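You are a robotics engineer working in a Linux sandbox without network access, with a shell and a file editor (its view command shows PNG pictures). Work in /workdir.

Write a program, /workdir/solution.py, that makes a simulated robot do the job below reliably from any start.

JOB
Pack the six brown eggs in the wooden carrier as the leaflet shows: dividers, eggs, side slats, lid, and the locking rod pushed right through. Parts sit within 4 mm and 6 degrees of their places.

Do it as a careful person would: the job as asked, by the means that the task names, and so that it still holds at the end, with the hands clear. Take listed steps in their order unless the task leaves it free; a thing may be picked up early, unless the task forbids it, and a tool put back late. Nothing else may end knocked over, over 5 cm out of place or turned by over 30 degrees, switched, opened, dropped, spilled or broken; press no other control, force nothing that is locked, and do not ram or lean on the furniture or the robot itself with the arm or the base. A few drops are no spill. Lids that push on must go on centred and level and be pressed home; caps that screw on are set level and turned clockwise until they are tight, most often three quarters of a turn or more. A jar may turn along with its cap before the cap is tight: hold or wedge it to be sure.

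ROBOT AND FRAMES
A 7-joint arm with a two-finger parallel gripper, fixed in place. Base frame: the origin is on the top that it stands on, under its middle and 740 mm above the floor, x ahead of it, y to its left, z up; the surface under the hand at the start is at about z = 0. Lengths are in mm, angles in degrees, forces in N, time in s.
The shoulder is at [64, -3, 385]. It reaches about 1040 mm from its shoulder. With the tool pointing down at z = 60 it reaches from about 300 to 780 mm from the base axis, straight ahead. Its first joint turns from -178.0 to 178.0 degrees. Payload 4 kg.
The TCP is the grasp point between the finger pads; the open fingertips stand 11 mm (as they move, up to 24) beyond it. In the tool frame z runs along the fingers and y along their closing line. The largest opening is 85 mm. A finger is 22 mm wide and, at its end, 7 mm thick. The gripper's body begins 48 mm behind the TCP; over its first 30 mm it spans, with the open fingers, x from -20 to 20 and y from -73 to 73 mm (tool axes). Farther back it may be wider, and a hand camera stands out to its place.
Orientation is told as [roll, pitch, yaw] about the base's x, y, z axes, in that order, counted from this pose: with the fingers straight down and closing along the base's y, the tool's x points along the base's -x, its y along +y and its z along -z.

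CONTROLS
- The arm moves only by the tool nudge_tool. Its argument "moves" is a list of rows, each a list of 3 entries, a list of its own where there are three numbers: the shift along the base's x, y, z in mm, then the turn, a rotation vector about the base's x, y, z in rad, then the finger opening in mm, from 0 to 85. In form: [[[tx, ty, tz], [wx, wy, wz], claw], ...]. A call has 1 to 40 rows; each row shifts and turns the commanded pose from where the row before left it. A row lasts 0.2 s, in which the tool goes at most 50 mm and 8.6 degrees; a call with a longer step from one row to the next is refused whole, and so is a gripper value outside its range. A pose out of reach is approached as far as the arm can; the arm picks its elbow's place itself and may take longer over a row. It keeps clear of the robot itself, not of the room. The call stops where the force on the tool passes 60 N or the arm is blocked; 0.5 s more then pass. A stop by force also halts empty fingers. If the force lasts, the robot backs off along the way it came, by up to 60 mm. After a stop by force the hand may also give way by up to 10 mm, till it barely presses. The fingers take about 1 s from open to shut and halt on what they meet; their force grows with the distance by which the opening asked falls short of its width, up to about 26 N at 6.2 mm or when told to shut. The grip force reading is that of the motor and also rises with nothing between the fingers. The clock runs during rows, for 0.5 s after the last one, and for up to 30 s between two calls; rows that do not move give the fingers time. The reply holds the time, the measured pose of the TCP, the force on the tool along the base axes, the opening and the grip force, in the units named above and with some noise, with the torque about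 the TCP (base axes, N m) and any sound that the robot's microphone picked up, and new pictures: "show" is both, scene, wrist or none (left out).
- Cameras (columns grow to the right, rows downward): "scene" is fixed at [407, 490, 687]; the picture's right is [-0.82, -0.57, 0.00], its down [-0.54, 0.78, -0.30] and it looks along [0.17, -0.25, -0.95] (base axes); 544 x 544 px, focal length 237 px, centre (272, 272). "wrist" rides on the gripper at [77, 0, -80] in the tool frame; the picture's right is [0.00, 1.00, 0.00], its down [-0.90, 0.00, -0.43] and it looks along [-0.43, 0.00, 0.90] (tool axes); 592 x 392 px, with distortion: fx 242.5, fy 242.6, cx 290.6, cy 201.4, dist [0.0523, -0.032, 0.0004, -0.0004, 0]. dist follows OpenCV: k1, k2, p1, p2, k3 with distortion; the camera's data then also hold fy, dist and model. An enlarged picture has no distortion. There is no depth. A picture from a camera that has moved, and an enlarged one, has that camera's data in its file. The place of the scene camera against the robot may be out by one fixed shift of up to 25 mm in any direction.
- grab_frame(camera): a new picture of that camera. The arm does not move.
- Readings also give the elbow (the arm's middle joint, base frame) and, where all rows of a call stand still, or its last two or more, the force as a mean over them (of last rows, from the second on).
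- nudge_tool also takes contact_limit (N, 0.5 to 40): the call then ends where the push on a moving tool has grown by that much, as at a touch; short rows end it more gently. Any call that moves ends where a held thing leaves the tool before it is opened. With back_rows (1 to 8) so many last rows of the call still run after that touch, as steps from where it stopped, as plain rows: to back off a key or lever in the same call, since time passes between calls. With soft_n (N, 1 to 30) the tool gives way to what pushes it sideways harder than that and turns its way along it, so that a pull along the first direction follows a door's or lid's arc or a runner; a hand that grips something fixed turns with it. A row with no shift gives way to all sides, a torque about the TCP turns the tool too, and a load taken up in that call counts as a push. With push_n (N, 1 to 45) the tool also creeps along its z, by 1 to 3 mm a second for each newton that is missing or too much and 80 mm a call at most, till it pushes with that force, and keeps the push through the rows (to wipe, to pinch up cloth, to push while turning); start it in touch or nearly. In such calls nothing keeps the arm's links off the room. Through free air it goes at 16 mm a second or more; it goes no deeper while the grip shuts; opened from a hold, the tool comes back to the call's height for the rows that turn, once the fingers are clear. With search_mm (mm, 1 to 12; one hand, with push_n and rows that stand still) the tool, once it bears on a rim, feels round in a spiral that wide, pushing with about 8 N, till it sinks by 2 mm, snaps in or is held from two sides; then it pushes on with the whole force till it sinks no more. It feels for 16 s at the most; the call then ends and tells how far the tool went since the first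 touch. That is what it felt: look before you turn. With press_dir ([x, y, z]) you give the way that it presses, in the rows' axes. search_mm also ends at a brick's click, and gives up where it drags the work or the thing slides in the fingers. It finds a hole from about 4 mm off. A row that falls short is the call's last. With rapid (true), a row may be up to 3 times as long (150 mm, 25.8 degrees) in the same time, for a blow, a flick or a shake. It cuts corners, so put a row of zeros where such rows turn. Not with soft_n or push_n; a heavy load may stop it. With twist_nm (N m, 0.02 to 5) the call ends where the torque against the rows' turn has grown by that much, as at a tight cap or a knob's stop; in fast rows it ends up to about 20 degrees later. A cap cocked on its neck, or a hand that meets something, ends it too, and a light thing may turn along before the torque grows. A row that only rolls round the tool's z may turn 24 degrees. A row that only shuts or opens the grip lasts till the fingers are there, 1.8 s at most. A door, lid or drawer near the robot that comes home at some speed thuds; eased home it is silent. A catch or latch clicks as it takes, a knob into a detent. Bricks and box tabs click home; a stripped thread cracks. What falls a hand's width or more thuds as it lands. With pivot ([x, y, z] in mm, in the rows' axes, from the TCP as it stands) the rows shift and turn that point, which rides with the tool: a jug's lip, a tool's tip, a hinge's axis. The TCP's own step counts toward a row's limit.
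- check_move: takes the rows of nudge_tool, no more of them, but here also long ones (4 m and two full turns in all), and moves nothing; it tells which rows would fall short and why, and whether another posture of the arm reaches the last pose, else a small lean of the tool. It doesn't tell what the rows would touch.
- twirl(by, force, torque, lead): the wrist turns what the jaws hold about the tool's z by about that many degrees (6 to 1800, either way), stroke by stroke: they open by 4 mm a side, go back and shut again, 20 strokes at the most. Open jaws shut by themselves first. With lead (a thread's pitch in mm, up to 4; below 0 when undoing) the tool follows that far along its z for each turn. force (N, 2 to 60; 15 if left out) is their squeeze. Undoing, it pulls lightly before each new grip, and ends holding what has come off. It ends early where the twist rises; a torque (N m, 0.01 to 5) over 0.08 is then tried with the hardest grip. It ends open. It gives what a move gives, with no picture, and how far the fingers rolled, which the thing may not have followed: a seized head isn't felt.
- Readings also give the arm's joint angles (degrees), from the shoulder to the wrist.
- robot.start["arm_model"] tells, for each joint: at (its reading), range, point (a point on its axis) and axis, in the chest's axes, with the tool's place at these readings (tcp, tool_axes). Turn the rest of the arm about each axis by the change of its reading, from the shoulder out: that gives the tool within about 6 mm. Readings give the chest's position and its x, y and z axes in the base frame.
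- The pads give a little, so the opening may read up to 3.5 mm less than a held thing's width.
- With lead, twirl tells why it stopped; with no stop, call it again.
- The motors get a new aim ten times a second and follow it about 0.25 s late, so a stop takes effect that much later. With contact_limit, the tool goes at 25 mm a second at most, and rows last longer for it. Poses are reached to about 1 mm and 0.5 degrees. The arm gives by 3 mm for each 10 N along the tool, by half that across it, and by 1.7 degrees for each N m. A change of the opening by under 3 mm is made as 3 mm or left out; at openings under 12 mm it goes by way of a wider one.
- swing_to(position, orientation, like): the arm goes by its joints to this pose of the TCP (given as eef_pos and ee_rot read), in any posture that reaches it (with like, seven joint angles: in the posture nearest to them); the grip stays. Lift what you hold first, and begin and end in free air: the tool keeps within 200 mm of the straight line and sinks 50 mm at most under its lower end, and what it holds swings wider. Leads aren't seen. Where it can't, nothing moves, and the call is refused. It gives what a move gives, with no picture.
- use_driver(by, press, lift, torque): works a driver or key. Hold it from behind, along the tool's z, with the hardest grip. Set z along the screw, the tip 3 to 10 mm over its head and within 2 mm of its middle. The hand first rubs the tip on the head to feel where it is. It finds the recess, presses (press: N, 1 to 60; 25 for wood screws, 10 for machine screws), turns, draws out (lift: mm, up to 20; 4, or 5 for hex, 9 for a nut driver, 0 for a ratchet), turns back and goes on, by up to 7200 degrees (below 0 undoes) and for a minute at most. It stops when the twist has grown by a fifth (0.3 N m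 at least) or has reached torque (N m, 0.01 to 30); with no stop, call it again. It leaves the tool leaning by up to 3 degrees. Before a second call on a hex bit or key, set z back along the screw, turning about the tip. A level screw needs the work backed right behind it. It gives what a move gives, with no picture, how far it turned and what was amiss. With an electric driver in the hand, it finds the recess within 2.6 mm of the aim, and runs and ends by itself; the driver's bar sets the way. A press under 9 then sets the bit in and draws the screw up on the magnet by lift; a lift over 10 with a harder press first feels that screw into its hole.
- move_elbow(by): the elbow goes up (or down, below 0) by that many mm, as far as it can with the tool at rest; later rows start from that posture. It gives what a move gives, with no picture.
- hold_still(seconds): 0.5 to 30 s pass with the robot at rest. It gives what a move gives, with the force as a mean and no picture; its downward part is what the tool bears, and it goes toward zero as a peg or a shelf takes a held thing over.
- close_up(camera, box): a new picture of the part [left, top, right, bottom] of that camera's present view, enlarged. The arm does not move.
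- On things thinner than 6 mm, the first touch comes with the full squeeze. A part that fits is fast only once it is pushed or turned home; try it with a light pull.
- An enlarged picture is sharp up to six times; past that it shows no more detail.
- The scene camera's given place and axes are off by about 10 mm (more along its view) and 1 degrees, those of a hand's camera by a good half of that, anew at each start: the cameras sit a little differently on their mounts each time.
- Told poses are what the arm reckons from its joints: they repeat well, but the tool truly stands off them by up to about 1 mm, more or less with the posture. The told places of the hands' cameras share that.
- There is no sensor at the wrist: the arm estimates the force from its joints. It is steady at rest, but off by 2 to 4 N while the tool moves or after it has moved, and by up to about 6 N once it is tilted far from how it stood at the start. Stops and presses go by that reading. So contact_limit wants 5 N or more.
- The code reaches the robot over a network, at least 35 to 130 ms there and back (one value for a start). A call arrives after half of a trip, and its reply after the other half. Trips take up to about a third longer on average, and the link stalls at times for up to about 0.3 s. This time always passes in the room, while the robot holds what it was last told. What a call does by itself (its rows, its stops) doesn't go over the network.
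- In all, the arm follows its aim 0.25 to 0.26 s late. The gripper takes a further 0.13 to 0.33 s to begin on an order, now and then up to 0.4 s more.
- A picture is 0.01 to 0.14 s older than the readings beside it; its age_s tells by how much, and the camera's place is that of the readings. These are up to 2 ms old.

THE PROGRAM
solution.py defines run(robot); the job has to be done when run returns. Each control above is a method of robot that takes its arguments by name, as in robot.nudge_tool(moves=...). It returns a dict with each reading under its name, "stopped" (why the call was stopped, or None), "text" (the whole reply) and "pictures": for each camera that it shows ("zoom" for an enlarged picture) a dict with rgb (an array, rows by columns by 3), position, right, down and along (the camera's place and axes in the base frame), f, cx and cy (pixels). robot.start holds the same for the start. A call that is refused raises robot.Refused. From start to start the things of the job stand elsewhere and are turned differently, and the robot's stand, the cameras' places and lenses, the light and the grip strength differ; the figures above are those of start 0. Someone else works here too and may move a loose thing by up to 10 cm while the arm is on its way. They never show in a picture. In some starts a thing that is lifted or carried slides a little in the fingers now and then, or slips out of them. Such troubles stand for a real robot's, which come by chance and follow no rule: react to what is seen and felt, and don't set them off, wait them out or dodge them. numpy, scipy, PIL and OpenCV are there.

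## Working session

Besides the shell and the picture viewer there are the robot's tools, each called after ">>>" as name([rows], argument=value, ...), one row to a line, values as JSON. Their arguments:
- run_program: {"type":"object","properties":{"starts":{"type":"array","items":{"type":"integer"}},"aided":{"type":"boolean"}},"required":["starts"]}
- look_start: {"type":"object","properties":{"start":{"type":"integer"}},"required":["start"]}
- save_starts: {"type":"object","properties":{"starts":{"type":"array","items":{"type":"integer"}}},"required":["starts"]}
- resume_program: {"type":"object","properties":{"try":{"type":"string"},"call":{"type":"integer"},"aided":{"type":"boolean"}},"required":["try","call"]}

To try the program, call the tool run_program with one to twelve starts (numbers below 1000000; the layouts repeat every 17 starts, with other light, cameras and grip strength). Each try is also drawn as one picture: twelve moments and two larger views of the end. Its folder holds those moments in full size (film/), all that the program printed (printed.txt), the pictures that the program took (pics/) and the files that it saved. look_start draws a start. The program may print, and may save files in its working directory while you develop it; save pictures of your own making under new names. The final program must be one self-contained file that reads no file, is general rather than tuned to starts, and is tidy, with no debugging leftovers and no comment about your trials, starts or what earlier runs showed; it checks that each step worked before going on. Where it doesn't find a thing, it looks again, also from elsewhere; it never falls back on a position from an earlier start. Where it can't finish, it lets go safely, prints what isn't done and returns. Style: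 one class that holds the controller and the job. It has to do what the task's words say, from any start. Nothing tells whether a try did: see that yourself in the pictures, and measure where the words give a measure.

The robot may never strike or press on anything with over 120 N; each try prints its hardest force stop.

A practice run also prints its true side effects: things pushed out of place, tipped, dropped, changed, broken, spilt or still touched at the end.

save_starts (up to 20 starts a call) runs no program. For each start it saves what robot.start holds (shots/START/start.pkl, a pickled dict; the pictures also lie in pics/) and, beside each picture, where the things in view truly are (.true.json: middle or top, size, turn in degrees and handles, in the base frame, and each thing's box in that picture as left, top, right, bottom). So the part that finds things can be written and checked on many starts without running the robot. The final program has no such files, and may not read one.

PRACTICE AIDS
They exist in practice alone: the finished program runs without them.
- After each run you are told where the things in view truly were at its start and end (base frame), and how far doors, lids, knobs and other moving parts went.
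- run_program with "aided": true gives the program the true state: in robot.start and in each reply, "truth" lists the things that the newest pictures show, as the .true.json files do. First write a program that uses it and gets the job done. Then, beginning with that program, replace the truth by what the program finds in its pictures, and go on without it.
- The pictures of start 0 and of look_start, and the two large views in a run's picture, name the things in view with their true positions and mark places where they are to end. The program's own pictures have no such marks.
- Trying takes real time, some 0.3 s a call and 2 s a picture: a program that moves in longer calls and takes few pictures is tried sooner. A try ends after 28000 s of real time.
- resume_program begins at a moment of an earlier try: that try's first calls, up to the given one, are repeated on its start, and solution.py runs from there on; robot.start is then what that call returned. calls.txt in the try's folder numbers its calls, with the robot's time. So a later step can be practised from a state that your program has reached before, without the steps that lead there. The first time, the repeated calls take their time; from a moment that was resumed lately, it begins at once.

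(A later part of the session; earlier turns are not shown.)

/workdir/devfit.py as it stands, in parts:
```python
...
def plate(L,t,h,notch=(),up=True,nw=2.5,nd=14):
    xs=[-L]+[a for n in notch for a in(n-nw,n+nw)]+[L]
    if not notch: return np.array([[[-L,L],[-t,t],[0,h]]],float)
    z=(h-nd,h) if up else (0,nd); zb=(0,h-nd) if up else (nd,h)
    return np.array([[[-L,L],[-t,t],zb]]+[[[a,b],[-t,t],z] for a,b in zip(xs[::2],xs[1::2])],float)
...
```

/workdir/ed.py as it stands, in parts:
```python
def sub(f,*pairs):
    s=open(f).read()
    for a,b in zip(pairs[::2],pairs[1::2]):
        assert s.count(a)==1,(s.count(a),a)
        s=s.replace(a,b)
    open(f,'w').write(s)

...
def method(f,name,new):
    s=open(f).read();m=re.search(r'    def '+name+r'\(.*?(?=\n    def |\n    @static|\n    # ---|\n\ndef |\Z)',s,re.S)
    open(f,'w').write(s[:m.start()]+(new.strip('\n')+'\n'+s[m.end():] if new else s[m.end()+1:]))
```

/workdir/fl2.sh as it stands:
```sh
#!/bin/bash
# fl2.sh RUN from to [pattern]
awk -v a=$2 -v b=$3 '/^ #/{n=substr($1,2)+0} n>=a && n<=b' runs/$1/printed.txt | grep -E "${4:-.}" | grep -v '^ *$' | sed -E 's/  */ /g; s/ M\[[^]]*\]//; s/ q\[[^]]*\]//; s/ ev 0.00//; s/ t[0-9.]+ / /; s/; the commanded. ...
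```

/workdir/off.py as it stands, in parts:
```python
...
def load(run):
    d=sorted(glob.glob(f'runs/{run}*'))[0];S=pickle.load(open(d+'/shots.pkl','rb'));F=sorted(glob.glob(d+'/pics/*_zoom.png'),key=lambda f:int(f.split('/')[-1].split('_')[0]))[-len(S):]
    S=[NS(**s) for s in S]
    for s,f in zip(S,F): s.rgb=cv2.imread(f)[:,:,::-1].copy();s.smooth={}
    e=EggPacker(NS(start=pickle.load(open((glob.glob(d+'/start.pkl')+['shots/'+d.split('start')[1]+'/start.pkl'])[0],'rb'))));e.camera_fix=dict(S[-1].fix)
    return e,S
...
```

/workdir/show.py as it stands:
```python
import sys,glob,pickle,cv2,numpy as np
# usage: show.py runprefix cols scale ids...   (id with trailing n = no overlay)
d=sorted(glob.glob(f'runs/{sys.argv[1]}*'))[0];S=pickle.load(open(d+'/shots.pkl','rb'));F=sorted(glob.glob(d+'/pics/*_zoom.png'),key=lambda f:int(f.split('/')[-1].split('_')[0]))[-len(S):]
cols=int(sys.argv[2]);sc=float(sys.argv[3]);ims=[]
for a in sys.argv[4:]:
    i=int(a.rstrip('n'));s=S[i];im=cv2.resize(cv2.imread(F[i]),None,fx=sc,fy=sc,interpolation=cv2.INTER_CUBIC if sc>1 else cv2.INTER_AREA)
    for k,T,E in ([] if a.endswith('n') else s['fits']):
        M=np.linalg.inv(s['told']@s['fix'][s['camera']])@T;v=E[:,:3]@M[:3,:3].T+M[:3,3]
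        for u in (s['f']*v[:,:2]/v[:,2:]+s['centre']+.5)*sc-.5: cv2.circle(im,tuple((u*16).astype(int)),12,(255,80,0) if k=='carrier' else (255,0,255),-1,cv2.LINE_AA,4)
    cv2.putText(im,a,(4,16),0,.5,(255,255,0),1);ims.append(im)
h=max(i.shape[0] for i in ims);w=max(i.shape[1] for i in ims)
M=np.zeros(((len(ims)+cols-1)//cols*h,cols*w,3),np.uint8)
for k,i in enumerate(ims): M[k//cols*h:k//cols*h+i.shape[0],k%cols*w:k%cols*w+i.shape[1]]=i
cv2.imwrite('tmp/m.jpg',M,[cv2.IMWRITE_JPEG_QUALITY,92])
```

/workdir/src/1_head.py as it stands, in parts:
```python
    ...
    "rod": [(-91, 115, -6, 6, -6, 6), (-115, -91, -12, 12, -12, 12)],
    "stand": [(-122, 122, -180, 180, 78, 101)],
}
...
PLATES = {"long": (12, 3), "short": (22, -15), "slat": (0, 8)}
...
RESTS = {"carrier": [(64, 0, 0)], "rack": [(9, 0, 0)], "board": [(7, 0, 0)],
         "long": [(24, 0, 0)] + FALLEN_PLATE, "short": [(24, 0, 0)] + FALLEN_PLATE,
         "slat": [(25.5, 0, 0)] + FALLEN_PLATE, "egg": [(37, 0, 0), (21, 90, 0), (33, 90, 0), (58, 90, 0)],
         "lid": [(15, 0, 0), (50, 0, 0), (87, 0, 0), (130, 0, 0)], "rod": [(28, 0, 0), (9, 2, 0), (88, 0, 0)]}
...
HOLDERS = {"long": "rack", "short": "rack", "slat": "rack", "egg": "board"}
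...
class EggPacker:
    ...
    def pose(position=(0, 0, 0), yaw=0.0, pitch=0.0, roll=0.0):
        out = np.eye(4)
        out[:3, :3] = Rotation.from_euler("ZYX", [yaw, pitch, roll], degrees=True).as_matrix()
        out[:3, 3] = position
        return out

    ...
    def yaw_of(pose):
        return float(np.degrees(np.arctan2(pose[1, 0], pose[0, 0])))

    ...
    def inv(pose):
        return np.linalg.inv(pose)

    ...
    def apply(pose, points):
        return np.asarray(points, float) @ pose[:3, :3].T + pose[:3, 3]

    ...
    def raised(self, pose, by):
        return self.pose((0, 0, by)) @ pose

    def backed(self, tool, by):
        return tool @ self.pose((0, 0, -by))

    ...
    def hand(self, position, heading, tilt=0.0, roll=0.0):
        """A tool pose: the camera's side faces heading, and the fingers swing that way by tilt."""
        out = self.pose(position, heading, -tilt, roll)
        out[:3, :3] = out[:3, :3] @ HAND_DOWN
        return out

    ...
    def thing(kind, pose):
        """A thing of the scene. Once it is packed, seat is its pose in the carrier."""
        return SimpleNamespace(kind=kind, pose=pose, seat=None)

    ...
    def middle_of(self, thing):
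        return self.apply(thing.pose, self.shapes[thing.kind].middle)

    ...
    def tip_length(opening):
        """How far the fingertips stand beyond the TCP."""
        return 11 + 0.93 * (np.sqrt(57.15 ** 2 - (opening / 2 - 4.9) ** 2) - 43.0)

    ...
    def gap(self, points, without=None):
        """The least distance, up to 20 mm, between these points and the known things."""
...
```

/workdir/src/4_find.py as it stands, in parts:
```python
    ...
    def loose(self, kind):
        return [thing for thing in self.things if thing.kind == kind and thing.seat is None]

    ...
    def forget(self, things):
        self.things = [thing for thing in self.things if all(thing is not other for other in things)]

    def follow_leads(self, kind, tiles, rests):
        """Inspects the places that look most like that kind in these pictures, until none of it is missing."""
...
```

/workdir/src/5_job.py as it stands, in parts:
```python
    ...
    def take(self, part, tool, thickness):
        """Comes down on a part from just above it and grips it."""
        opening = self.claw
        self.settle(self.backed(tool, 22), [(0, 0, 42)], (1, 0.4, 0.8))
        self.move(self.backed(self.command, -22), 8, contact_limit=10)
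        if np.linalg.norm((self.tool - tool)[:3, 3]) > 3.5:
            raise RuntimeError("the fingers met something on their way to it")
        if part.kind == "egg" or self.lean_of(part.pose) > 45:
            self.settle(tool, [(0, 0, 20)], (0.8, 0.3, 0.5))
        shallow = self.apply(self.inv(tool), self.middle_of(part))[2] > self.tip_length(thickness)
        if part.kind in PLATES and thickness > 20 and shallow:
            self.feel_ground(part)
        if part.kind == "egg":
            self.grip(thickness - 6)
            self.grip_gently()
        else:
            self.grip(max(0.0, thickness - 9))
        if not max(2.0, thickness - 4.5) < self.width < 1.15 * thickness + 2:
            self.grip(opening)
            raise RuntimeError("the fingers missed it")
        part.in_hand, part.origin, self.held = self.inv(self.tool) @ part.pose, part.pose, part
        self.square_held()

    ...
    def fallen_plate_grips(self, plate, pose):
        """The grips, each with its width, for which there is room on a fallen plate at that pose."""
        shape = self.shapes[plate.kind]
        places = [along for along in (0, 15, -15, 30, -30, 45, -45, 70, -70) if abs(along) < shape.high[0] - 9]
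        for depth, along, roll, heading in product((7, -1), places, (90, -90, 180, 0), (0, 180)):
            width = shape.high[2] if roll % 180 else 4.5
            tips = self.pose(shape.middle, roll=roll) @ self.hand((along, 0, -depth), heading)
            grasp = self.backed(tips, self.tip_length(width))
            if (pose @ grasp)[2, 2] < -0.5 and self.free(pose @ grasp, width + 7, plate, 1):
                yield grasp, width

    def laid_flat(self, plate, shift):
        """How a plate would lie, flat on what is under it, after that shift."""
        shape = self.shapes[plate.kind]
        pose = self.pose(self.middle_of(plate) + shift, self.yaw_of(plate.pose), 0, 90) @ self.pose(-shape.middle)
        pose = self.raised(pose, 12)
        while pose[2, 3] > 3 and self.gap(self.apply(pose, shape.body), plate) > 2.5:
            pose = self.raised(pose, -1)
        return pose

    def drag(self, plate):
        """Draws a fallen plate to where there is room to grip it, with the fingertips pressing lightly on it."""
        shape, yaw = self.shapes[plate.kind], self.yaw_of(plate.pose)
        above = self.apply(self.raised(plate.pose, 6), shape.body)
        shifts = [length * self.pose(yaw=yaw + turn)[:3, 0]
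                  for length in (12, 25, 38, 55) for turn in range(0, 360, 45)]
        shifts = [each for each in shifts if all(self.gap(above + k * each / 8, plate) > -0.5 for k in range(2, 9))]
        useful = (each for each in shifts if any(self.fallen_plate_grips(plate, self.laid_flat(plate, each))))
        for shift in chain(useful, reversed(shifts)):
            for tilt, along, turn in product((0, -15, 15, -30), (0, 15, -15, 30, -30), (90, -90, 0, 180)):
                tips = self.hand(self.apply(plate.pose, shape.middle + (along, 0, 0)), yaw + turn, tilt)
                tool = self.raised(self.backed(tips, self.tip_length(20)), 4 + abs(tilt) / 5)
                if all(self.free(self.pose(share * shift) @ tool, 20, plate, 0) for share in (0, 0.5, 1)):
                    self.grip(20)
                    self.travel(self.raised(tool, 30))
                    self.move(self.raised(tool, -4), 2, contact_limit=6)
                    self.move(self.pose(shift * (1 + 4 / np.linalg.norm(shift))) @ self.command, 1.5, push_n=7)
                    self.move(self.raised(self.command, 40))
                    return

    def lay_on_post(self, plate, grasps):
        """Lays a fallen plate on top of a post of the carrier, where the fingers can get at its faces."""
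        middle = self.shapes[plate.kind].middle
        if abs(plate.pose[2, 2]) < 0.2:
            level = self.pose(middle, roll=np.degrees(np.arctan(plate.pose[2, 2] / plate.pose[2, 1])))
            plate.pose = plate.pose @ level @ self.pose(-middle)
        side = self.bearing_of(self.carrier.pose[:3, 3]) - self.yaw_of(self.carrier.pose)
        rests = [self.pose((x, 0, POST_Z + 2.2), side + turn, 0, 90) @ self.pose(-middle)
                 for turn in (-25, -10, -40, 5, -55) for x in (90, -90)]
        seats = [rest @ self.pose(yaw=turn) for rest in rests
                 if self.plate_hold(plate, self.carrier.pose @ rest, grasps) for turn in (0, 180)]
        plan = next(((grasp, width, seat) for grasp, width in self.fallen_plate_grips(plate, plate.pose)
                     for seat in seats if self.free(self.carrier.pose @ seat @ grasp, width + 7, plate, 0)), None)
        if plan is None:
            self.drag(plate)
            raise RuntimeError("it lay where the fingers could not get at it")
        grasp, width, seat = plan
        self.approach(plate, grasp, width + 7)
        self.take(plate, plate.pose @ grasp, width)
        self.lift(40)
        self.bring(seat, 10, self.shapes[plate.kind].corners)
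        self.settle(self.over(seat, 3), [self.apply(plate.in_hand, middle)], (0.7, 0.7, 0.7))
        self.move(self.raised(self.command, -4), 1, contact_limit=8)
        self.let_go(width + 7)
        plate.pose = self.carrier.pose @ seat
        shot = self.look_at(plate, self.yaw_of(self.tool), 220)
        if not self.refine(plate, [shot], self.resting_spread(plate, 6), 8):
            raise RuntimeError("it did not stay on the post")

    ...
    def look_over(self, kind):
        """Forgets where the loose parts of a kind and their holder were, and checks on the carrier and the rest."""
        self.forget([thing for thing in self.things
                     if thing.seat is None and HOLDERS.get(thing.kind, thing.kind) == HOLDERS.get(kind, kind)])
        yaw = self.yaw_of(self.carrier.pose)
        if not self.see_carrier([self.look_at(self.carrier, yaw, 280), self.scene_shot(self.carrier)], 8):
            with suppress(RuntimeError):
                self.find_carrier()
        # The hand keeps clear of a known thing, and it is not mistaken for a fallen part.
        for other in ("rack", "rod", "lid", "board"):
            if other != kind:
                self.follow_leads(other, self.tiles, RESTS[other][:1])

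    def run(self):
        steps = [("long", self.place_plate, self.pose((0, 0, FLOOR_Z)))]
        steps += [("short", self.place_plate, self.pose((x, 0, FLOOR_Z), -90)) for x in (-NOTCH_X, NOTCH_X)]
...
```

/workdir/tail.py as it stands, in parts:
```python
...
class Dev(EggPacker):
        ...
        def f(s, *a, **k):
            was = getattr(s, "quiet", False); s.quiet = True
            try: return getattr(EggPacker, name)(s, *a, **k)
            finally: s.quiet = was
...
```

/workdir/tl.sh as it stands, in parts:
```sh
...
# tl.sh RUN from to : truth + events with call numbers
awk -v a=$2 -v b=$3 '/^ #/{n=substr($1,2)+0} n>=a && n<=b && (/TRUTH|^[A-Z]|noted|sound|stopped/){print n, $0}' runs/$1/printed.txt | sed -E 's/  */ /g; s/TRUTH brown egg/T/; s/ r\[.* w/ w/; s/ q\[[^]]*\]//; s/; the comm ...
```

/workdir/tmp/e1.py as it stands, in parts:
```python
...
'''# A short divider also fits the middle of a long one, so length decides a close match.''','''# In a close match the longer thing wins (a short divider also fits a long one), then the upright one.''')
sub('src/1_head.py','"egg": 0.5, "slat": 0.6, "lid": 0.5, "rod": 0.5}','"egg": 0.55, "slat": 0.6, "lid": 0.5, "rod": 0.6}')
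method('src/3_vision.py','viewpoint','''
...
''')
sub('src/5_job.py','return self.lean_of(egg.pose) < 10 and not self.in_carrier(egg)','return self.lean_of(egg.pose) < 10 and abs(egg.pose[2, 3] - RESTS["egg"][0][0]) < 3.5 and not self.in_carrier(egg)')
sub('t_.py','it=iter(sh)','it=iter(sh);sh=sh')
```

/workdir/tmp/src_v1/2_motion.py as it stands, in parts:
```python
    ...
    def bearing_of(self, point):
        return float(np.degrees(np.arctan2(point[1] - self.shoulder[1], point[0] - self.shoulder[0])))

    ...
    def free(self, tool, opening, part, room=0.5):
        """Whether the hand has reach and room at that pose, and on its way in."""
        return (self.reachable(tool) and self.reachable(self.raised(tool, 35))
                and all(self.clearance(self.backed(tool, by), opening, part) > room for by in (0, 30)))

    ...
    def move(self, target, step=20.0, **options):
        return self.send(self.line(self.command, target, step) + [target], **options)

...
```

>>> run_program(starts=[102,103,104,105,106,107])

```text
start 102: the program ran to its end; ended at 1253 s after 798 calls; force stops 0; side effects: none; picture: runs/023_start102/film.png
truly, at the start (base frame, mm): egg carrier middle [544.0, 83.0, 64.0], turned 24.0 degrees; long divider middle [366.0, -116.0, 24.0], turned 66.0 degrees; short divider middle [439.0, -148.0, 24.0], turned 66.0 degrees; side slat middle [329.0, -99.0, 26.0], turned 66.0 degrees; short divider middle [403.0, -132.0, 24.0], turned 66.0 degrees; side slat middle [293.0, -83.0, 26.0], turned 66.0 degrees; brown egg middle [672.0, 210.0, 37.0], turned 47.0 degrees; brown egg middle [723.0, 265.0, 37.0], turned 47.0 degrees; brown egg middle [774.0, 320.0, 37.0], turned 47.0 degrees; brown egg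 middle [726.0, 159.0, 37.0], turned 47.0 degrees; brown egg middle [778.0, 214.0, 37.0], turned 47.0 degrees; brown egg middle [829.0, 269.0, 37.0], turned 47.0 degrees; carrier lid middle [623.0, 415.0, 15.0], turned 21.0 degrees; locking rod middle [292.0, 64.0, 28.0], turned -44.0 degrees; slotted board middle [366.0, -116.0, 9.0], turned 66.0 degrees; rod rest middle [291.0, 64.0, 15.0], turned 46.0 degrees
truly, at the end (base frame, mm): egg carrier middle [544.0, 83.0, 64.0], turned 24.0 degrees; side slat middle [520.0, 138.0, 56.0], turned 24.0 degrees; carrier lid middle [545.0, 83.0, 87.0], turned 24.0 degrees; locking rod middle [540.0, 82.0, 109.0], turned 114.0 degrees; carrier leaflet middle [278.0, 243.0, 133.0], turned 45.0 degrees; rod rest middle [291.0, 64.0, 15.0], turned 46.0 degrees; egg board middle [750.0, 239.0, 7.0], turned 47.0 degrees; slotted board middle [366.0, -116.0, 9.0], turned 66.0 degrees

start 103: the program ran to its end; ended at 1310 s after 817 calls; force stops 0; side effects: none; picture: runs/023_start103/film.png
truly, at the start (base frame, mm): egg carrier middle [451.0, 47.0, 64.0], turned 51.0 degrees; long divider middle [326.0, -171.0, 24.0], turned 49.0 degrees; short divider middle [387.0, -223.0, 24.0], turned 49.0 degrees; side slat middle [296.0, -145.0, 26.0], turned 49.0 degrees; short divider middle [356.0, -197.0, 24.0], turned 49.0 degrees; side slat middle [265.0, -119.0, 26.0], turned 49.0 degrees; brown egg middle [648.0, 182.0, 37.0], turned 31.0 degrees; brown egg middle [712.0, 222.0, 37.0], turned 31.0 degrees; brown egg middle [776.0, 261.0, 37.0], turned 31.0 degrees; brown egg middle [687.0, 119.0, 37.0], turned 31.0 degrees; brown egg middle [751.0, 158.0, 37.0], turned 31.0 degrees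; brown egg middle [815.0, 197.0, 37.0], turned 31.0 degrees; carrier lid middle [628.0, 348.0, 15.0], turned 45.0 degrees; locking rod middle [252.0, 22.0, 28.0], turned -48.0 degrees; slotted board middle [326.0, -171.0, 9.0], turned 49.0 degrees; rod rest middle [251.0, 21.0, 15.0], turned 42.0 degrees
truly, at the end (base frame, mm): egg carrier middle [514.0, 68.0, 64.0], turned 52.0 degrees; side slat middle [467.0, 106.0, 56.0], turned 52.0 degrees; carrier lid middle [514.0, 68.0, 87.0], turned 51.0 degrees; locking rod middle [512.0, 64.0, 109.0], turned 141.0 degrees; carrier leaflet middle [300.0, 288.0, 133.0], turned 46.0 degrees; rod rest middle [251.0, 21.0, 15.0], turned 42.0 degrees; egg board middle [731.0, 190.0, 7.0], turned 31.0 degrees; slotted board middle [327.0, -172.0, 9.0], turned 49.0 degrees

start 104: the program ran to its end; ended at 2245 s after 1013 calls; force stops 0; side effects: none; picture: runs/023_start104/film.png
truly, at the start (base frame, mm): egg carrier middle [503.0, 100.0, 64.0], turned 40.0 degrees; long divider middle [360.0, -98.0, 24.0], turned 71.0 degrees; short divider middle [435.0, -125.0, 24.0], turned 71.0 degrees; side slat middle [322.0, -85.0, 26.0], turned 71.0 degrees; short divider middle [398.0, -112.0, 24.0], turned 71.0 degrees; side slat middle [284.0, -72.0, 26.0], turned 71.0 degrees; brown egg middle [679.0, 211.0, 37.0], turned 42.0 degrees; brown egg middle [735.0, 261.0, 37.0], turned 42.0 degrees; brown egg middle [791.0, 311.0, 37.0], turned 42.0 degrees; brown egg middle [729.0, 155.0, 37.0], turned 42.0 degrees; brown egg middle [785.0, 205.0, 37.0], turned 42.0 degrees; brown egg middle [841.0, 255.0, 37.0], turned 42.0 degrees; carrier lid middle [603.0, 317.0, 15.0], turned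 44.0 degrees; locking rod middle [208.0, 0.0, 28.0], turned -42.0 degrees; carrier leaflet middle [307.0, 294.0, 133.0], turned 45.0 degrees; egg board middle [760.0, 233.0, 7.0], turned 42.0 degrees
truly, at the end (base frame, mm): egg carrier middle [503.0, 99.0, 64.0], turned 40.0 degrees; long divider middle [503.0, 99.0, 26.0], turned 40.0 degrees; short divider middle [526.0, 118.0, 26.0], turned -50.0 degrees; side slat middle [464.0, 145.0, 56.0], turned 40.0 degrees; short divider middle [481.0, 80.0, 26.0], turned -50.0 degrees; side slat middle [165.0, -96.0, 3.0], turned 48.0 degrees; brown egg middle [477.0, 39.0, 35.0], turned 63.0 degrees; brown egg middle [521.0, 77.0, 35.0], turned 61.0 degrees; brown egg middle [565.0, 115.0, 35.0], turned 59.0 degrees; brown egg middle [440.0, 83.0, 35.0], turned 70.0 degrees; brown egg middle [484.0, 121.0, 35.0], turned 66.0 degrees; brown egg middle [528.0, 159.0, 35.0], turned 64.0 degrees; carrier lid middle [603.0, 317.0, 15.0], turned 44.0 degrees; locking rod middle [201.0, -3.0, 28.0], turned -42.0 degrees; slotted board middle [360.0, -99.0, 9.0], turned 71.0 degrees; rod rest middle [200.0, -3.0, 15.0], turned 48.0 degrees

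start 105: the program ran to its end; ended at 1058 s after 637 calls; force stops 0; side effects: none; picture: runs/023_start105/film.png
truly, at the start (base frame, mm): egg carrier middle [507.0, 86.0, 64.0], turned 52.0 degrees; long divider middle [378.0, -115.0, 24.0], turned 33.0 degrees; short divider middle [421.0, -183.0, 24.0], turned 33.0 degrees; side slat middle [357.0, -81.0, 26.0], turned 33.0 degrees; short divider middle [400.0, -149.0, 24.0], turned 33.0 degrees; side slat middle [335.0, -48.0, 26.0], turned 33.0 degrees; brown egg middle [685.0, 176.0, 37.0], turned 48.0 degrees; brown egg middle [735.0, 232.0, 37.0], turned 48.0 degrees; brown egg middle [786.0, 287.0, 37.0], turned 48.0 degrees; brown egg middle [740.0, 126.0, 37.0], turned 48.0 degrees; brown egg middle [791.0, 181.0, 37.0], turned 48.0 degrees; brown egg middle [841.0, 236.0, 37.0], turned 48.0 degrees; carrier lid middle [656.0, 356.0, 15.0], turned 44.0 degrees; locking rod middle [232.0, 17.0, 28.0], turned -56.0 degrees; carrier leaflet middle [316.0, 354.0, 133.0], turned 45.0 degrees; egg board middle [762.0, 206.0, 7.0], turned 48.0 degrees
truly, at the end (base frame, mm): egg carrier middle [506.0, 85.0, 64.0], turned 52.0 degrees; side slat middle [458.0, 122.0, 56.0], turned 52.0 degrees; carrier lid middle [507.0, 85.0, 87.0], turned 52.0 degrees; locking rod middle [504.0, 82.0, 109.0], turned 142.0 degrees; carrier leaflet middle [316.0, 354.0, 133.0], turned 45.0 degrees; slotted board middle [378.0, -115.0, 9.0], turned 33.0 degrees; rod rest middle [230.0, 16.0, 15.0], turned 34.0 degrees; egg board middle [762.0, 206.0, 7.0], turned 48.0 degrees

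start 106: the program ran to its end; ended at 1219 s after 784 calls; force stops 0; side effects: none; picture: runs/023_start106/film.png
truly, at the start (base frame, mm): egg carrier middle [483.0, 117.0, 64.0], turned 29.0 degrees; long divider middle [341.0, -148.0, 24.0], turned 71.0 degrees; short divider middle [417.0, -174.0, 24.0], turned 71.0 degrees; side slat middle [303.0, -136.0, 26.0], turned 71.0 degrees; short divider middle [379.0, -161.0, 24.0], turned 71.0 degrees; side slat middle [265.0, -123.0, 26.0], turned 71.0 degrees; brown egg middle [680.0, 198.0, 37.0], turned 46.0 degrees; brown egg middle [732.0, 251.0, 37.0], turned 46.0 degrees; brown egg middle [784.0, 305.0, 37.0], turned 46.0 degrees; brown egg middle [733.0, 145.0, 37.0], turned 46.0 degrees; brown egg middle [786.0, 199.0, 37.0], turned 46.0 degrees; brown egg middle [838.0, 252.0, 37.0], turned 46.0 degrees; carrier lid middle [634.0, 424.0, 15.0], turned 24.0 degrees; locking rod middle [200.0, -55.0, 28.0], turned -48.0 degrees; slotted board middle [341.0, -148.0, 9.0], turned 71.0 degrees
truly, at the end (base frame, mm): egg carrier middle [483.0, 117.0, 64.0], turned 29.0 degrees; side slat middle [455.0, 171.0, 56.0], turned -151.0 degrees; carrier lid middle [483.0, 117.0, 87.0], turned 29.0 degrees; locking rod middle [480.0, 116.0, 109.0], turned 119.0 degrees; carrier leaflet middle [279.0, 254.0, 133.0], turned 51.0 degrees; egg board middle [758.0, 225.0, 7.0], turned 46.0 degrees; slotted board middle [343.0, -149.0, 9.0], turned 71.0 degrees; rod rest middle [199.0, -55.0, 15.0], turned 42.0 degrees

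start 107: the program ran to its end; ended at 1248 s after 819 calls; force stops 0; side effects: none; picture: runs/023_start107/film.png
truly, at the start (base frame, mm): egg carrier middle [447.0, 58.0, 64.0], turned 17.0 degrees; long divider middle [297.0, -185.0, 24.0], turned 47.0 degrees; short divider middle [355.0, -240.0, 24.0], turned 47.0 degrees; side slat middle [267.0, -158.0, 26.0], turned 47.0 degrees; short divider middle [326.0, -213.0, 24.0], turned 47.0 degrees; side slat middle [238.0, -131.0, 26.0], turned 47.0 degrees; brown egg middle [637.0, 171.0, 37.0], turned 35.0 degrees; brown egg middle [698.0, 214.0, 37.0], turned 35.0 degrees; brown egg middle [759.0, 257.0, 37.0], turned 35.0 degrees; brown egg middle [680.0, 110.0, 37.0], turned 35.0 degrees; brown egg middle [741.0, 153.0, 37.0], turned 35.0 degrees; brown egg middle [803.0, 196.0, 37.0], turned 35.0 degrees; carrier lid middle [613.0, 348.0, 15.0], turned 42.0 degrees; locking rod middle [186.0, -48.0, 28.0], turned -45.0 degrees; carrier leaflet middle [275.0, 283.0, 133.0], turned 46.0 degrees; egg board middle [719.0, 183.0, 7.0], turned 35.0 degrees
truly, at the end (base frame, mm): egg carrier middle [447.0, 59.0, 64.0], turned 17.0 degrees; side slat middle [465.0, 2.0, 56.0], turned 17.0 degrees; carrier lid middle [447.0, 59.0, 87.0], turned 16.0 degrees; locking rod middle [443.0, 58.0, 109.0], turned -73.0 degrees; carrier leaflet middle [275.0, 283.0, 133.0], turned 46.0 degrees; rod rest middle [185.0, -48.0, 15.0], turned 45.0 degrees; egg board middle [719.0, 183.0, 7.0], turned 35.0 degrees; slotted board middle [297.0, -185.0, 9.0], turned 47.0 degrees
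```

```bash
cd /workdir; python3 ev.py 023 1800; for s in 102 103 104 105 106 107; do echo $s; grep RESULT runs/023_start$s/printed.txt | sed -E 's/  */ /g; s/RESULT //; s/call.*//; s/(\.[0-9])[0-9]+/\1/g' | tr '\n' ' '; echo; done
```

```text
023_start10 +long105 +short141 +short180 +egg226 +egg263 +egg309 +egg347 +egg431 +egg603 +slat644 +slat683 +lid728 +rod797 DONE
023_start10 CAL False [-2.48  2.1   1.64  0.23  0.2  -0.01] [453.21  47. +long131 +short167 +short207 +egg299 +egg332 +egg391 +egg430 +egg519 +egg626 +slat664 +slat704 +lid746 +rod816 DONE
023_start10 +long105 +short141 +short187 +egg267 +egg345 +egg385 +egg423 +egg462 +egg529 SLIP@541z88 +slat644 LAY644 T654:lay where fingers could not get  LAY682 T690:lay where fingers could not get  LAY718 T727:fingers met something on their w LAY754 T768:fingers missed it. LAY795 T803:lay where fingers could not get  LAY831 T846:fingers missed it. LAY873 T881:lay where fingers could not get  LAY909 T916:lay where fingers could not get  LAY948 T956:lay where fingers could not get  LAY984 T992:lay where fingers could not get  Stopped: the side slat could not be put in its place. Not do
023_start10 +long104 +short140 +short182 +egg240 +egg276 +egg314 +egg350 +egg386 +egg427 +slat466 +slat505 +lid546 +rod636 DONE
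023_start10 +long117 +short155 +short193 +egg253 +egg301 +egg336 +egg382 +egg503 +egg561 +slat623 +slat664 +lid708 +rod783 DONE
023_start10 +long97 +short133 +short174 +egg236 +egg292 +egg352 +egg391 +egg554 +egg616 +slat658 +slat695 +lid737 +rod818 DONE
102
long [ 0.8 0.0 0.7 -0.1 0.1 -0.3]  short [-0.1 0.7 0.6 0.0 -0.3 -0.1]  short [ 1.6 0.0 -0.7 -0.2 -0.4 -0.7]  egg [-0.4 0.0 -0.4 -0.0 -0.3 0.6]  egg [-0.2 -0.1 0.0 -0.0 -1.1 1.3]  egg [-0.4 -0.0 -0.4 -0.1 -0.8 -0.3]  egg [-0.1 0.1 0.2 0.0 0.6 1.3]  egg [-0.1 0.7 -0.6 0.0 0.5 0.3]  egg [-0.3 0.0 -0.4 -0.1 -0.4 -3.2]  slat [ 0.0 0.4 -0.1 -0.2 0.1 0.9]  slat [ 0.5 0.2 0.3 0.0 -0.1 -0.0]  lid [ 0.1 -0.6 0.4 -0.1 0.1 -0.1]  rod [-0.1 0.2 -1.3 0.0 0.0 0. ]  
103
long [ 1.2 -0.2 0.5 -0.0 0.1 -0.7]  short [ 0.2 0.5 -0.4 -0.0 -0.1 -0.2]  short [ 2.0 0.0 -0.8 -0.1 -0.2 -0.1]  egg [ 0.1 0.6 0.0 0.0 0.2 -0.2]  egg [-0.3 1.0 -0.0 -0.0 -1.9 -0.0]  egg [0.4 1.0 0.2 0.0 1.1 0.4]  egg [ 0.2 1.4 0.3 -0.1 -0.3 -0.2]  egg [ 1.3 1.0 0.0 -0.0 1.5 -1.0]  egg [ 0.4 1.7 0.0 0.0 -0.6 0.4]  slat [ 0.4 0.4 -0.7 0.0 0.4 -0.1]  slat [ 0.3 -0.8 -0.5 0.0 -0.2 -0.3]  lid [-0.0 0.0 0.6 -0.0 -0.0 -0.1]  rod [ 0.0 -0.1 -1.2 -0.2 -0.0 0. ]  
104
long [ 0.5 -0.4 -0.2 -0.0 0.2 -0.3]  short [ 0.7 -0.1 -0.7 0.2 -0.3 -0.0]  short [ 0.8 0.4 -0.5 0.2 -0.6 -0.3]  egg [-0.3 0.4 -0.3 0.0 -0.9 -0.6]  egg [-0.5 -0.1 -0.4 -0.0 -1.0 1.2]  egg [-0.1 0.1 0.0 -0.2 1.8 0.6]  egg [-0.4 0.2 -0.4 0.4 0.0 0.5]  egg [ 0.0 0.7 -0.6 0.3 -0.1 -2.0]  egg [ 0.0 0.5 -0.5 0.0 0.6 1.4]  slat [-0.0 0.3 -0.6 -0.1 0.2 -0.0]  
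105
long [ 0.7 0.0 -0.3 0.1 0.0 -0.4]  short [-0.0 -0.3 -0.3 -0.0 -0.0 0.0]  short [-0.5 0.0 0.3 -0.1 -0.6 -0.1]  egg [-0.2 -0.2 -0.1 -0.1 -0.5 0.8]  egg [ 0.1 -0.3 -0.2 -0.0 -0.1 1.0]  egg [-0.1 -0.1 -0.3 0.1 -0.5 0.9]  egg [-0.1 0.0 -0.0 -0.0 0.4 0.2]  egg [-0.4 -0.0 -0.4 0.1 0.0 0.2]  egg [-0.0 0.1 -0.3 -0.4 -0.3 1.8]  slat [-0.1 0.4 -0.6 -0.0 0.1 0.4]  slat [ 0.2 -0.8 -0.4 -0.2 0.3 -0.1]  lid [ 0.2 -0.7 0.6 -0.1 0.1 -0.0]  rod [ 0.0 -0.3 -1.5 0.2 0.0 -0. ]  
106
long [ 0.0 -0.0 0.0 -0.1 0.0 -0.5]  short [-0.4 0.1 0.5 -0.3 -0.3 -0.2]  short [ 0.2 0.4 1.0 -0.2 -0.3 -0.2]  egg [-0.2 -0.2 -0.3 -0.0 -0.4 1.8 ]  egg [ 0.1 -0.3 -0.4 0.0 0.4 1.1]  egg [ 0.1 0.3 -0.1 0.3 -0.7 -0.1]  egg [0.2 0.2 0.1 0.0 1.4 0.5]  egg [ 0.2 0.5 -0.5 0.0 -1.0 -0.6]  egg [ 0.0 0.2 -0.5 -0.1 -1.7 -1.5]  slat [ 0.5 0.9 -0.5 -0.0 0.0 -0.0]  slat [ 0.2 -0.0 -0.6 -0.1 -0.0 -0.0]  lid [-0.2 -0.5 0.5 -0.0 -0.0 -0.0]  rod [ 0.0 0.5 -1.3 -0.0 -0.0 -0. ]  
107
long [0.2 0.4 0.4 0.0 0.0 0.0]  short [-0.3 0.2 0.5 0.1 0.1 -0.0]  short [-0.2 0.3 0.7 0.2 0.3 -0.0]  egg [-0.0 0.4 -0.7 0. -0.1 0.0]  egg [-0.4 0.0 -0.8 -0.0 -1.0 -1.2]  egg [ 0.1 1.1 -0.5 0.0 0.0 0.2]  egg [-0.2 0.5 -0.6 -0.1 0.3 -0.3]  egg [ 0.6 0.9 -0.4 0.1 3.2 -2.6]  egg [ 0.4 1.1 -0.6 -0.1 -0.2 2.0]  slat [ 0.6 0.6 -0.6 -0.1 -0.1 -0.3]  slat [ 0.0 -0.0 -0.0 0.2 0.0 0.3]  lid [ 0.3 0.1 0.4 -0.1 0. -0.0]  rod [ 0.0 0.6 -1.6 0.0 -0.0 0. ]  
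```

```bash
cd /workdir && ./fl2.sh 023_start104 530 1013 'noted (slat|rod|rack)|Trouble|LAY' 120 | head -70; python3 - <<'EOF'
import pickle
S=pickle.load(open('runs/023_start104/shots.pkl','rb'))
print([(i,s['call']) for i,s in enumerate(S) if 540<s['call']<800 and any(f[0]=='slat' for f in s['fits'])])
EOF
```

```text
Trouble with the side slat: the arm did not get to [289. -61. 88.] (stopped in row 7: the held thing left the tool
 noted rack [360.0 -98.8 -0.0 70.9 -0.0 0.0]
 noted slat [322.1 -85.5 10.1 70.9 -0.0 -0.2]
 noted rod [208.2 0.1 28.0 47.9 0.0 -0. ]
 noted slat [252.4 -44.7 5.4 57.7 -1.2 -80.1]
LAY_ON_POST call 644
Trouble with the side slat: it lay where the fingers could not get at it.
 noted rack [360.4 -99.0 0.1 70.9 -0.0 0.0]
 noted slat [220.5 -30.2 8.0 56.2 -0.8 88.3]
LAY_ON_POST call 682
Trouble with the side slat: it lay where the fingers could not get at it.
 noted rack [359.9 -98.9 -0.2 70.9 -0.0 -0. ]
 noted slat [243.1 -49.7 2.5 55.4 -0.6 -71.4]
LAY_ON_POST call 718
Trouble with the side slat: the fingers met something on their way to it.
 noted rack [360.2 -98.9 0.2 71. -0.0 0.0]
 noted slat [243.3 -49.6 2.9 55.0 -0.8 -72.3]
LAY_ON_POST call 754
Trouble with the side slat: the fingers missed it.
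 noted rack [360.1 -99.2 -0.1 70.9 -0.0 0.0]
 noted slat [215.2 -29.8 10.3 54.3 -0.9 98.6 ]
LAY_ON_POST call 795
Trouble with the side slat: it lay where the fingers could not get at it.
 noted rack [360.1 -98.8 0.2 71. -0.0 0. ]
 noted slat [206.6 -38.4 17.4 51.6 -3.3 109.3]
LAY_ON_POST call 831
Trouble with the side slat: the fingers missed it.
 noted rack [359.8 -99.0 0.1 70.9 -0.0 0.0]
 noted slat [224.2 -52.1 1.5 49.7 -0.2 -59.4 ]
LAY_ON_POST call 873
Trouble with the side slat: it lay where the fingers could not get at it.
 noted rack [360.2 -99.1 0.0 70.9 -0.0 0.0]
 noted slat [190.1 -39.6 12.6 47.4 -1.0 94.9]
LAY_ON_POST call 909
Trouble with the side slat: it lay where the fingers could not get at it.
 noted rack [360.3 -99.2 0.0 70.9 -0.0 0.0]
 noted slat [194.0 -40.8 11.0 47.8 0.1 104.4]
LAY_ON_POST call 948
Trouble with the side slat: it lay where the fingers could not get at it.
 noted rack [360.6 -98.9 0.2 70.8 -0.0 0.0]
 noted slat [193.8 -43.1 3.1 47.8 0.3 90.5 ]
LAY_ON_POST call 984
Trouble with the side slat: it lay where the fingers could not get at it.
 noted rack [360.4 -99.2 0.2 70.9 -0.0 0.0]
[(165, 554), (166, 556), (167, 559), (177, 599), (178, 602), (179, 606), (180, 611), (181, 613), (182, 621), (183, 622), (184, 623), (185, 625), (186, 626), (187, 627), (188, 633), (189, 634), (190, 635), (191, 643), (192, 644), (198, 675), (199, 678), (200, 682), (206, 711), (207, 714), (208, 718), (209, 723), (210, 725), (216, 747), (217, 750), (218, 754), (219, 759), (220, 761), (226, 788), (227, 791), (228, 795)]
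```

```bash
cd /workdir && python3 show.py 023_start104 3 0.6 177n 198n 206n 226n 210 220
```

```text
(no output)
```

View /workdir/tmp/m.jpg

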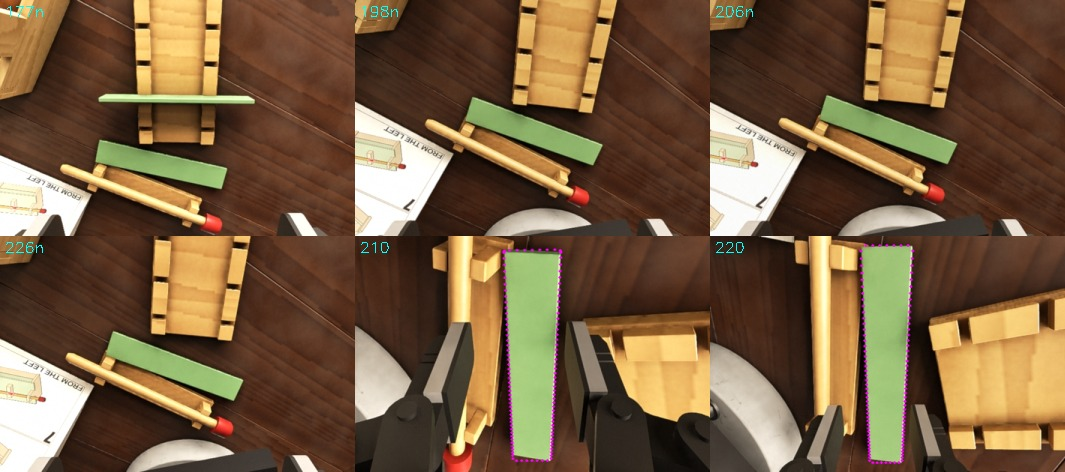

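```bash
cd /workdir && ./fl2.sh 023_start104 725 727 . 170; ./fl2.sh 023_start104 761 768 . 170; ./fl2.sh 023_start104 839 846 . 170; python3 - <<'EOF'
import json,glob
for f in sorted(glob.glob('shots/*/pics/*.true.json'))[:8]:
    d=json.load(open(f)); d=d if isinstance(d,list) else d.get('things',d)
    for t in d:
        if t['name'] in('rod rest','carrier leaflet'): print(f[6:8],{k:v for k,v in t.items() if k!='box'})
EOF
```

```text
 #726 nudge p[281.8,7.9,52.2] r[-18.5,0.8,-124.8] F[3.1,-2.2,1.6] w38.5 g0.1 
 settle 1 [[0.0,0.2,-0.3]]
 #727 nudge p[279.7,9.7,41.7] r[-18.6,0.8,-124.8] F[3.8,-2.8,2.0] w38.7 g0.0 stopped in row 3: the force on the tool changed by as much as was asked
Trouble with the side slat: the fingers met something on their way to it.
 #762 nudge p[241.9,-49.8,52.1] r[-17.7,1.1,-125.0] F[1.7,-1.5,0.4] w38.0 g0.0 
 settle 1 [[0.0,-0.1,0.0]]
 #763 nudge p[236.7,-45.6,31.5] r[-17.7,1.1,-125.0] F[2.1,-1.3,2.5] w38.0 g0.1 
 #764 nudge p[236.5,-45.5,31.4] r[-17.7,1.1,-125.0] F[2.2,-1.3,2.6] w38.0 g0.1 
 settle 1 [[0.0,0.1,0.3]]
 #765 nudge p[236.5,-45.5,29.0] r[-17.4,0.9,-125.1] F[2.4,-2.1,2.1] w38.0 g0.5 stopped in row 9: the force on the tool changed by as much as was asked
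 #766 nudge p[236.4,-45.4,29.0] r[-17.4,0.9,-125.1] F[2.7,-2.0,2.1] w38.5 g0.1 
 #767 nudge p[236.3,-45.3,29.3] r[-17.4,0.9,-124.6] F[2.3,-2.4,2.0] w22.4 g1.4 
 #768 nudge p[236.3,-45.3,29.3] r[-17.4,0.9,-124.6] F[2.1,-2.4,0.8] w37.7 g0.0 
Trouble with the side slat: the fingers missed it.
 #839 nudge p[227.6,-58.6,55.4] r[-19.3,3.7,-127.8] F[3.8,-2.7,2.5] w38.5 g0.1 
 settle 1 [[0.5,0.3,0.1]]
 #840 nudge p[222.2,-53.4,34.9] r[-19.3,3.7,-127.8] F[3.3,-2.3,3.6] w38.5 g0.0 
 #841 nudge p[222.2,-53.5,35.0] r[-19.3,3.7,-127.8] F[3.2,-2.2,3.7] w38.5 g0.1 
 #842 nudge p[223.0,-53.6,34.7] r[-19.5,3.3,-128.3] F[1.9,-2.0,2.7] w38.5 g0.2 
 settle 2 [[0.2,-0.1,0.1]]
 #843 nudge p[221.7,-52.9,29.8] r[-19.2,3.2,-128.3] F[1.8,-2.9,3.4] w38.7 g0.0 stopped in row 14: the force on the tool changed by as much as was asked
 #844 nudge p[221.7,-52.9,29.8] r[-19.3,3.2,-128.3] F[1.8,-2.7,2.4] w38.5 g0.1 
 #845 nudge p[221.7,-52.9,29.8] r[-19.3,3.2,-128.3] F[2.1,-2.6,2.3] w21.6 g0.0 
 #846 nudge p[221.7,-52.9,29.8] r[-19.3,3.2,-128.3] F[2.1,-2.6,2.4] w38.5 g0.2 
Trouble with the side slat: the fingers missed it.
0/ {'name': 'carrier leaflet', 'centre': [278.0, 243.0, 133.0], 'size': [420.0, 193.0, 265.0], 'yaw': 45.0, 'tilt': 0, 'foot_top_z': [0.0, 265.0]}
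0/ {'name': 'carrier leaflet', 'centre': [278.0, 243.0, 133.0], 'size': [420.0, 193.0, 265.0], 'yaw': 45.0, 'tilt': 0, 'foot_top_z': [0.0, 265.0]}
1/ {'name': 'carrier leaflet', 'centre': [300.0, 288.0, 133.0], 'size': [420.0, 193.0, 265.0], 'yaw': 46.0, 'tilt': 0, 'foot_top_z': [0.0, 265.0]}
1/ {'name': 'carrier leaflet', 'centre': [300.0, 288.0, 133.0], 'size': [420.0, 193.0, 265.0], 'yaw': 46.0, 'tilt': 0, 'foot_top_z': [0.0, 265.0]}
10 {'name': 'carrier leaflet', 'centre': [386.0, 352.0, 133.0], 'size': [420.0, 193.0, 265.0], 'yaw': 50.0, 'tilt': 0, 'foot_top_z': [0.0, 265.0]}
10 {'name': 'carrier leaflet', 'centre': [386.0, 352.0, 133.0], 'size': [420.0, 193.0, 265.0], 'yaw': 50.0, 'tilt': 0, 'foot_top_z': [0.0, 265.0]}
```

```bash
cd /workdir
python3 - <<'EOF'
import pickle,glob
for r in sorted(glob.glob('runs/021*')):
    S=pickle.load(open(r+'/shots.pkl','rb'))
    for i,s in enumerate(S):
        a=[t for t in s['truth'] if t['name']=='rod rest']; b=[t for t in s['truth'] if t['name']=='locking rod']
        if a and b: print(r,i,{k:a[0][k] for k in('centre','size','yaw')},b[0]['centre'],b[0]['yaw']);break
EOF
python3 show.py 023_start104 2 1 209n 219n 180n 208n
```

```text
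runs/021_start50 8 {'centre': [201.0, -56.0, 15.0], 'size': [160.0, 40.0, 29.0], 'yaw': 48.0} [202.0, -56.0, 28.0] -42.0
runs/021_start51 7 {'centre': [291.0, 64.0, 15.0], 'size': [160.0, 40.0, 29.0], 'yaw': 46.0} [292.0, 65.0, 28.0] -44.0
runs/021_start52 7 {'centre': [251.0, 21.0, 15.0], 'size': [160.0, 40.0, 29.0], 'yaw': 42.0} [252.0, 22.0, 28.0] -48.0
runs/021_start53 13 {'centre': [207.0, 0.0, 15.0], 'size': [160.0, 40.0, 29.0], 'yaw': 48.0} [208.0, 0.0, 28.0] -42.0
runs/021_start54 7 {'centre': [230.0, 16.0, 15.0], 'size': [160.0, 40.0, 29.0], 'yaw': 34.0} [232.0, 16.0, 28.0] -56.0
runs/021_start55 8 {'centre': [199.0, -55.0, 15.0], 'size': [160.0, 40.0, 29.0], 'yaw': 42.0} [200.0, -55.0, 28.0] -48.0
```

View /workdir/tmp/m.jpg

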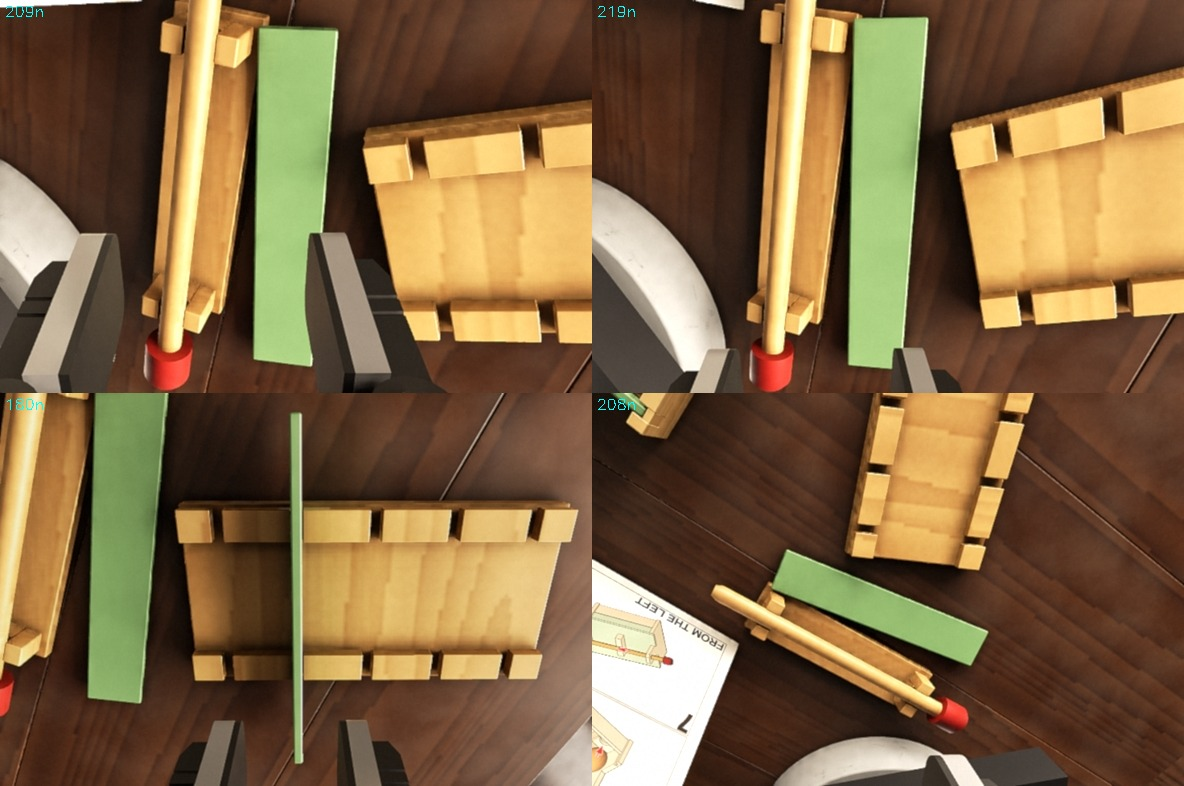

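```bash
cd /workdir && python3 - <<'EOF'
from ed import *
f='src/1_head.py'
sub(f,'''    "stand": [''','''    "rod rest": [(-80, 80, -20, 20, 0, 6), (62, 76, -19, 19, 6, 22), (62, 76, 7, 19, 22, 29)],
    "stand": [''')
f='src/5_job.py'
sub(f,'''        shallow = self.apply(self.inv(tool), self.middle_of(part))[2] > self.tip_length(thickness)
        if part.kind in PLATES and thickness > 20 and shallow:
''','''        if part.kind in PLATES and thickness > 20 and self.depth_beside(part, tool) < 2:
''')
method(f,'feel_ground','''
    def depth_beside(self, plate, tool):
        """How far the fingertips reach past the middle plane of a plate that lies between them edge to edge."""
        tips = [(side, 0, self.tip_length(self.width)) for side in (-11, 11)]
        return (self.apply(self.inv(plate.pose) @ tool, tips)[:, 1] * np.sign(plate.pose[:3, 1] @ tool[:3, 2])).max()

    def feel_ground(self, plate):
        """Lowers the fingertips to the ground beside a flat plate, which also tells how high the plate lies."""
        if not self.move(self.backed(self.command, -9), 0.6, contact_limit=6):
            self.move(self.backed(self.command, 0.3))
            plate.pose = self.raised(plate.pose, 2 - self.depth_beside(plate, self.tool))
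''')
sub(f,'''        for depth, along, roll, heading in product((7, -1), places, (90, -90, 180, 0), (0, 180)):
            width = shape.high[2] if roll % 180 else 4.5
            tips = self.pose(shape.middle, roll=roll) @ self.hand((along, 0, -depth), heading)
            grasp = self.backed(tips, self.tip_length(width))
            if (pose @ grasp)[2, 2] < -0.5 and self.free(pose @ grasp, width + 7, plate, 1):
''','''        options = product((0, -10, 10, -20, 20), (7, -1), places, (90, -90, 180, 0), (0, 180))
        for tilt, depth, along, roll, heading in options:
            width = shape.high[2] if roll % 180 else 4.5
            tips = self.pose(shape.middle, roll=roll) @ self.hand((along, 0, abs(tilt) / 5.3 - depth), heading, tilt)
            grasp = self.backed(tips, self.tip_length(width))
            if (pose @ grasp)[2, 2] < -0.5 and self.free(pose @ grasp, width + 7, plate, 1.5):
''',
'''            plate.pose = plate.pose @ level @ self.pose(-middle)
''','''            plate.pose = plate.pose @ level @ self.pose(-middle)
        if self.middle_of(plate)[2] < 4.5:
            plate.pose = self.laid_flat(plate, 0)
''',
'''        pose = self.raised(pose, 12)
        while pose[2, 3] > 3 and''','''        pose[2, 3] = round(pose[2, 3]) + 12 + shape.high[1]
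        while pose[2, 3] > 2.9 and''',
'''                  for length in (12, 25, 38, 55) for''','''                  for length in (12, 25, 38, 55, 80) for''',
'''        for shift in chain(useful, reversed(shifts)):
''','''        outward = self.pose(yaw=self.bearing_of(self.middle_of(plate)))[:3, 0]
        roomy = sorted(shifts, key=lambda each: -self.gap(above + each, plate) - each @ outward / 5)
        for shift in chain(useful, roomy):
''',
'''        self.forget([thing for thing in self.things
                     if thing.seat is None and HOLDERS.get(thing.kind, thing.kind) == HOLDERS.get(kind, kind)])
''','''        self.forget([thing for thing in self.things if thing.seat is None
                     and HOLDERS.get(thing.kind, thing.kind) in (HOLDERS.get(kind, kind), "rod rest")])
''',
'''                self.follow_leads(other, self.tiles, RESTS[other][:1])
''','''                self.follow_leads(other, self.tiles, RESTS[other][:1])
        for rod in self.loose("rod"):
            self.things.append(self.thing("rod rest", self.pose((*rod.pose[:2, 3], 0), self.yaw_of(rod.pose))))
''')
EOF
cat tmp/d.py
```

```text
import sys;sys.path.insert(0,'.')
from off import *
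for run,n,kind in (('020_start45',148,'long'),('020_start45',180,'long'),('020_start46',350,'slat')):
    e,S=load(run);C=pickle.load(open(f'runs/{run}/cands.pkl','rb'));i=max(s.id for s in S if s.call<=n)
    c=max([c for c in C if c['shots'][-1]>=i-3 and c['shots'][-1]<=i and c['kind']==kind and c['d']<4],key=lambda c:c['v'])
    e.things=[e.thing(*t) for t in c['things']];e.carrier=next(t for t in e.things if t.kind=='carrier');p=e.thing(kind,c['pose']);e.things.append(p)
    log=[];e.grip=lambda *a:0
    def mv(T,*a,**k): e.command=T;log.append(six(T)[:3])
    e.travel=e.move=mv;t=time.time()
    def ap(pl,g,o): raise RuntimeError('plan %s'%six(g))
    e.approach=ap
    try: e.lay_on_post(p,e.plate_grasps(p,e.pose((0,0,FLOOR_Z)) if kind=='long' else e.pose((0,-GROOVE_Y,41))))
    except RuntimeError as x: print(run,six(c['pose']),six(p.pose),x,log[1:3],round(time.time()-t))
```

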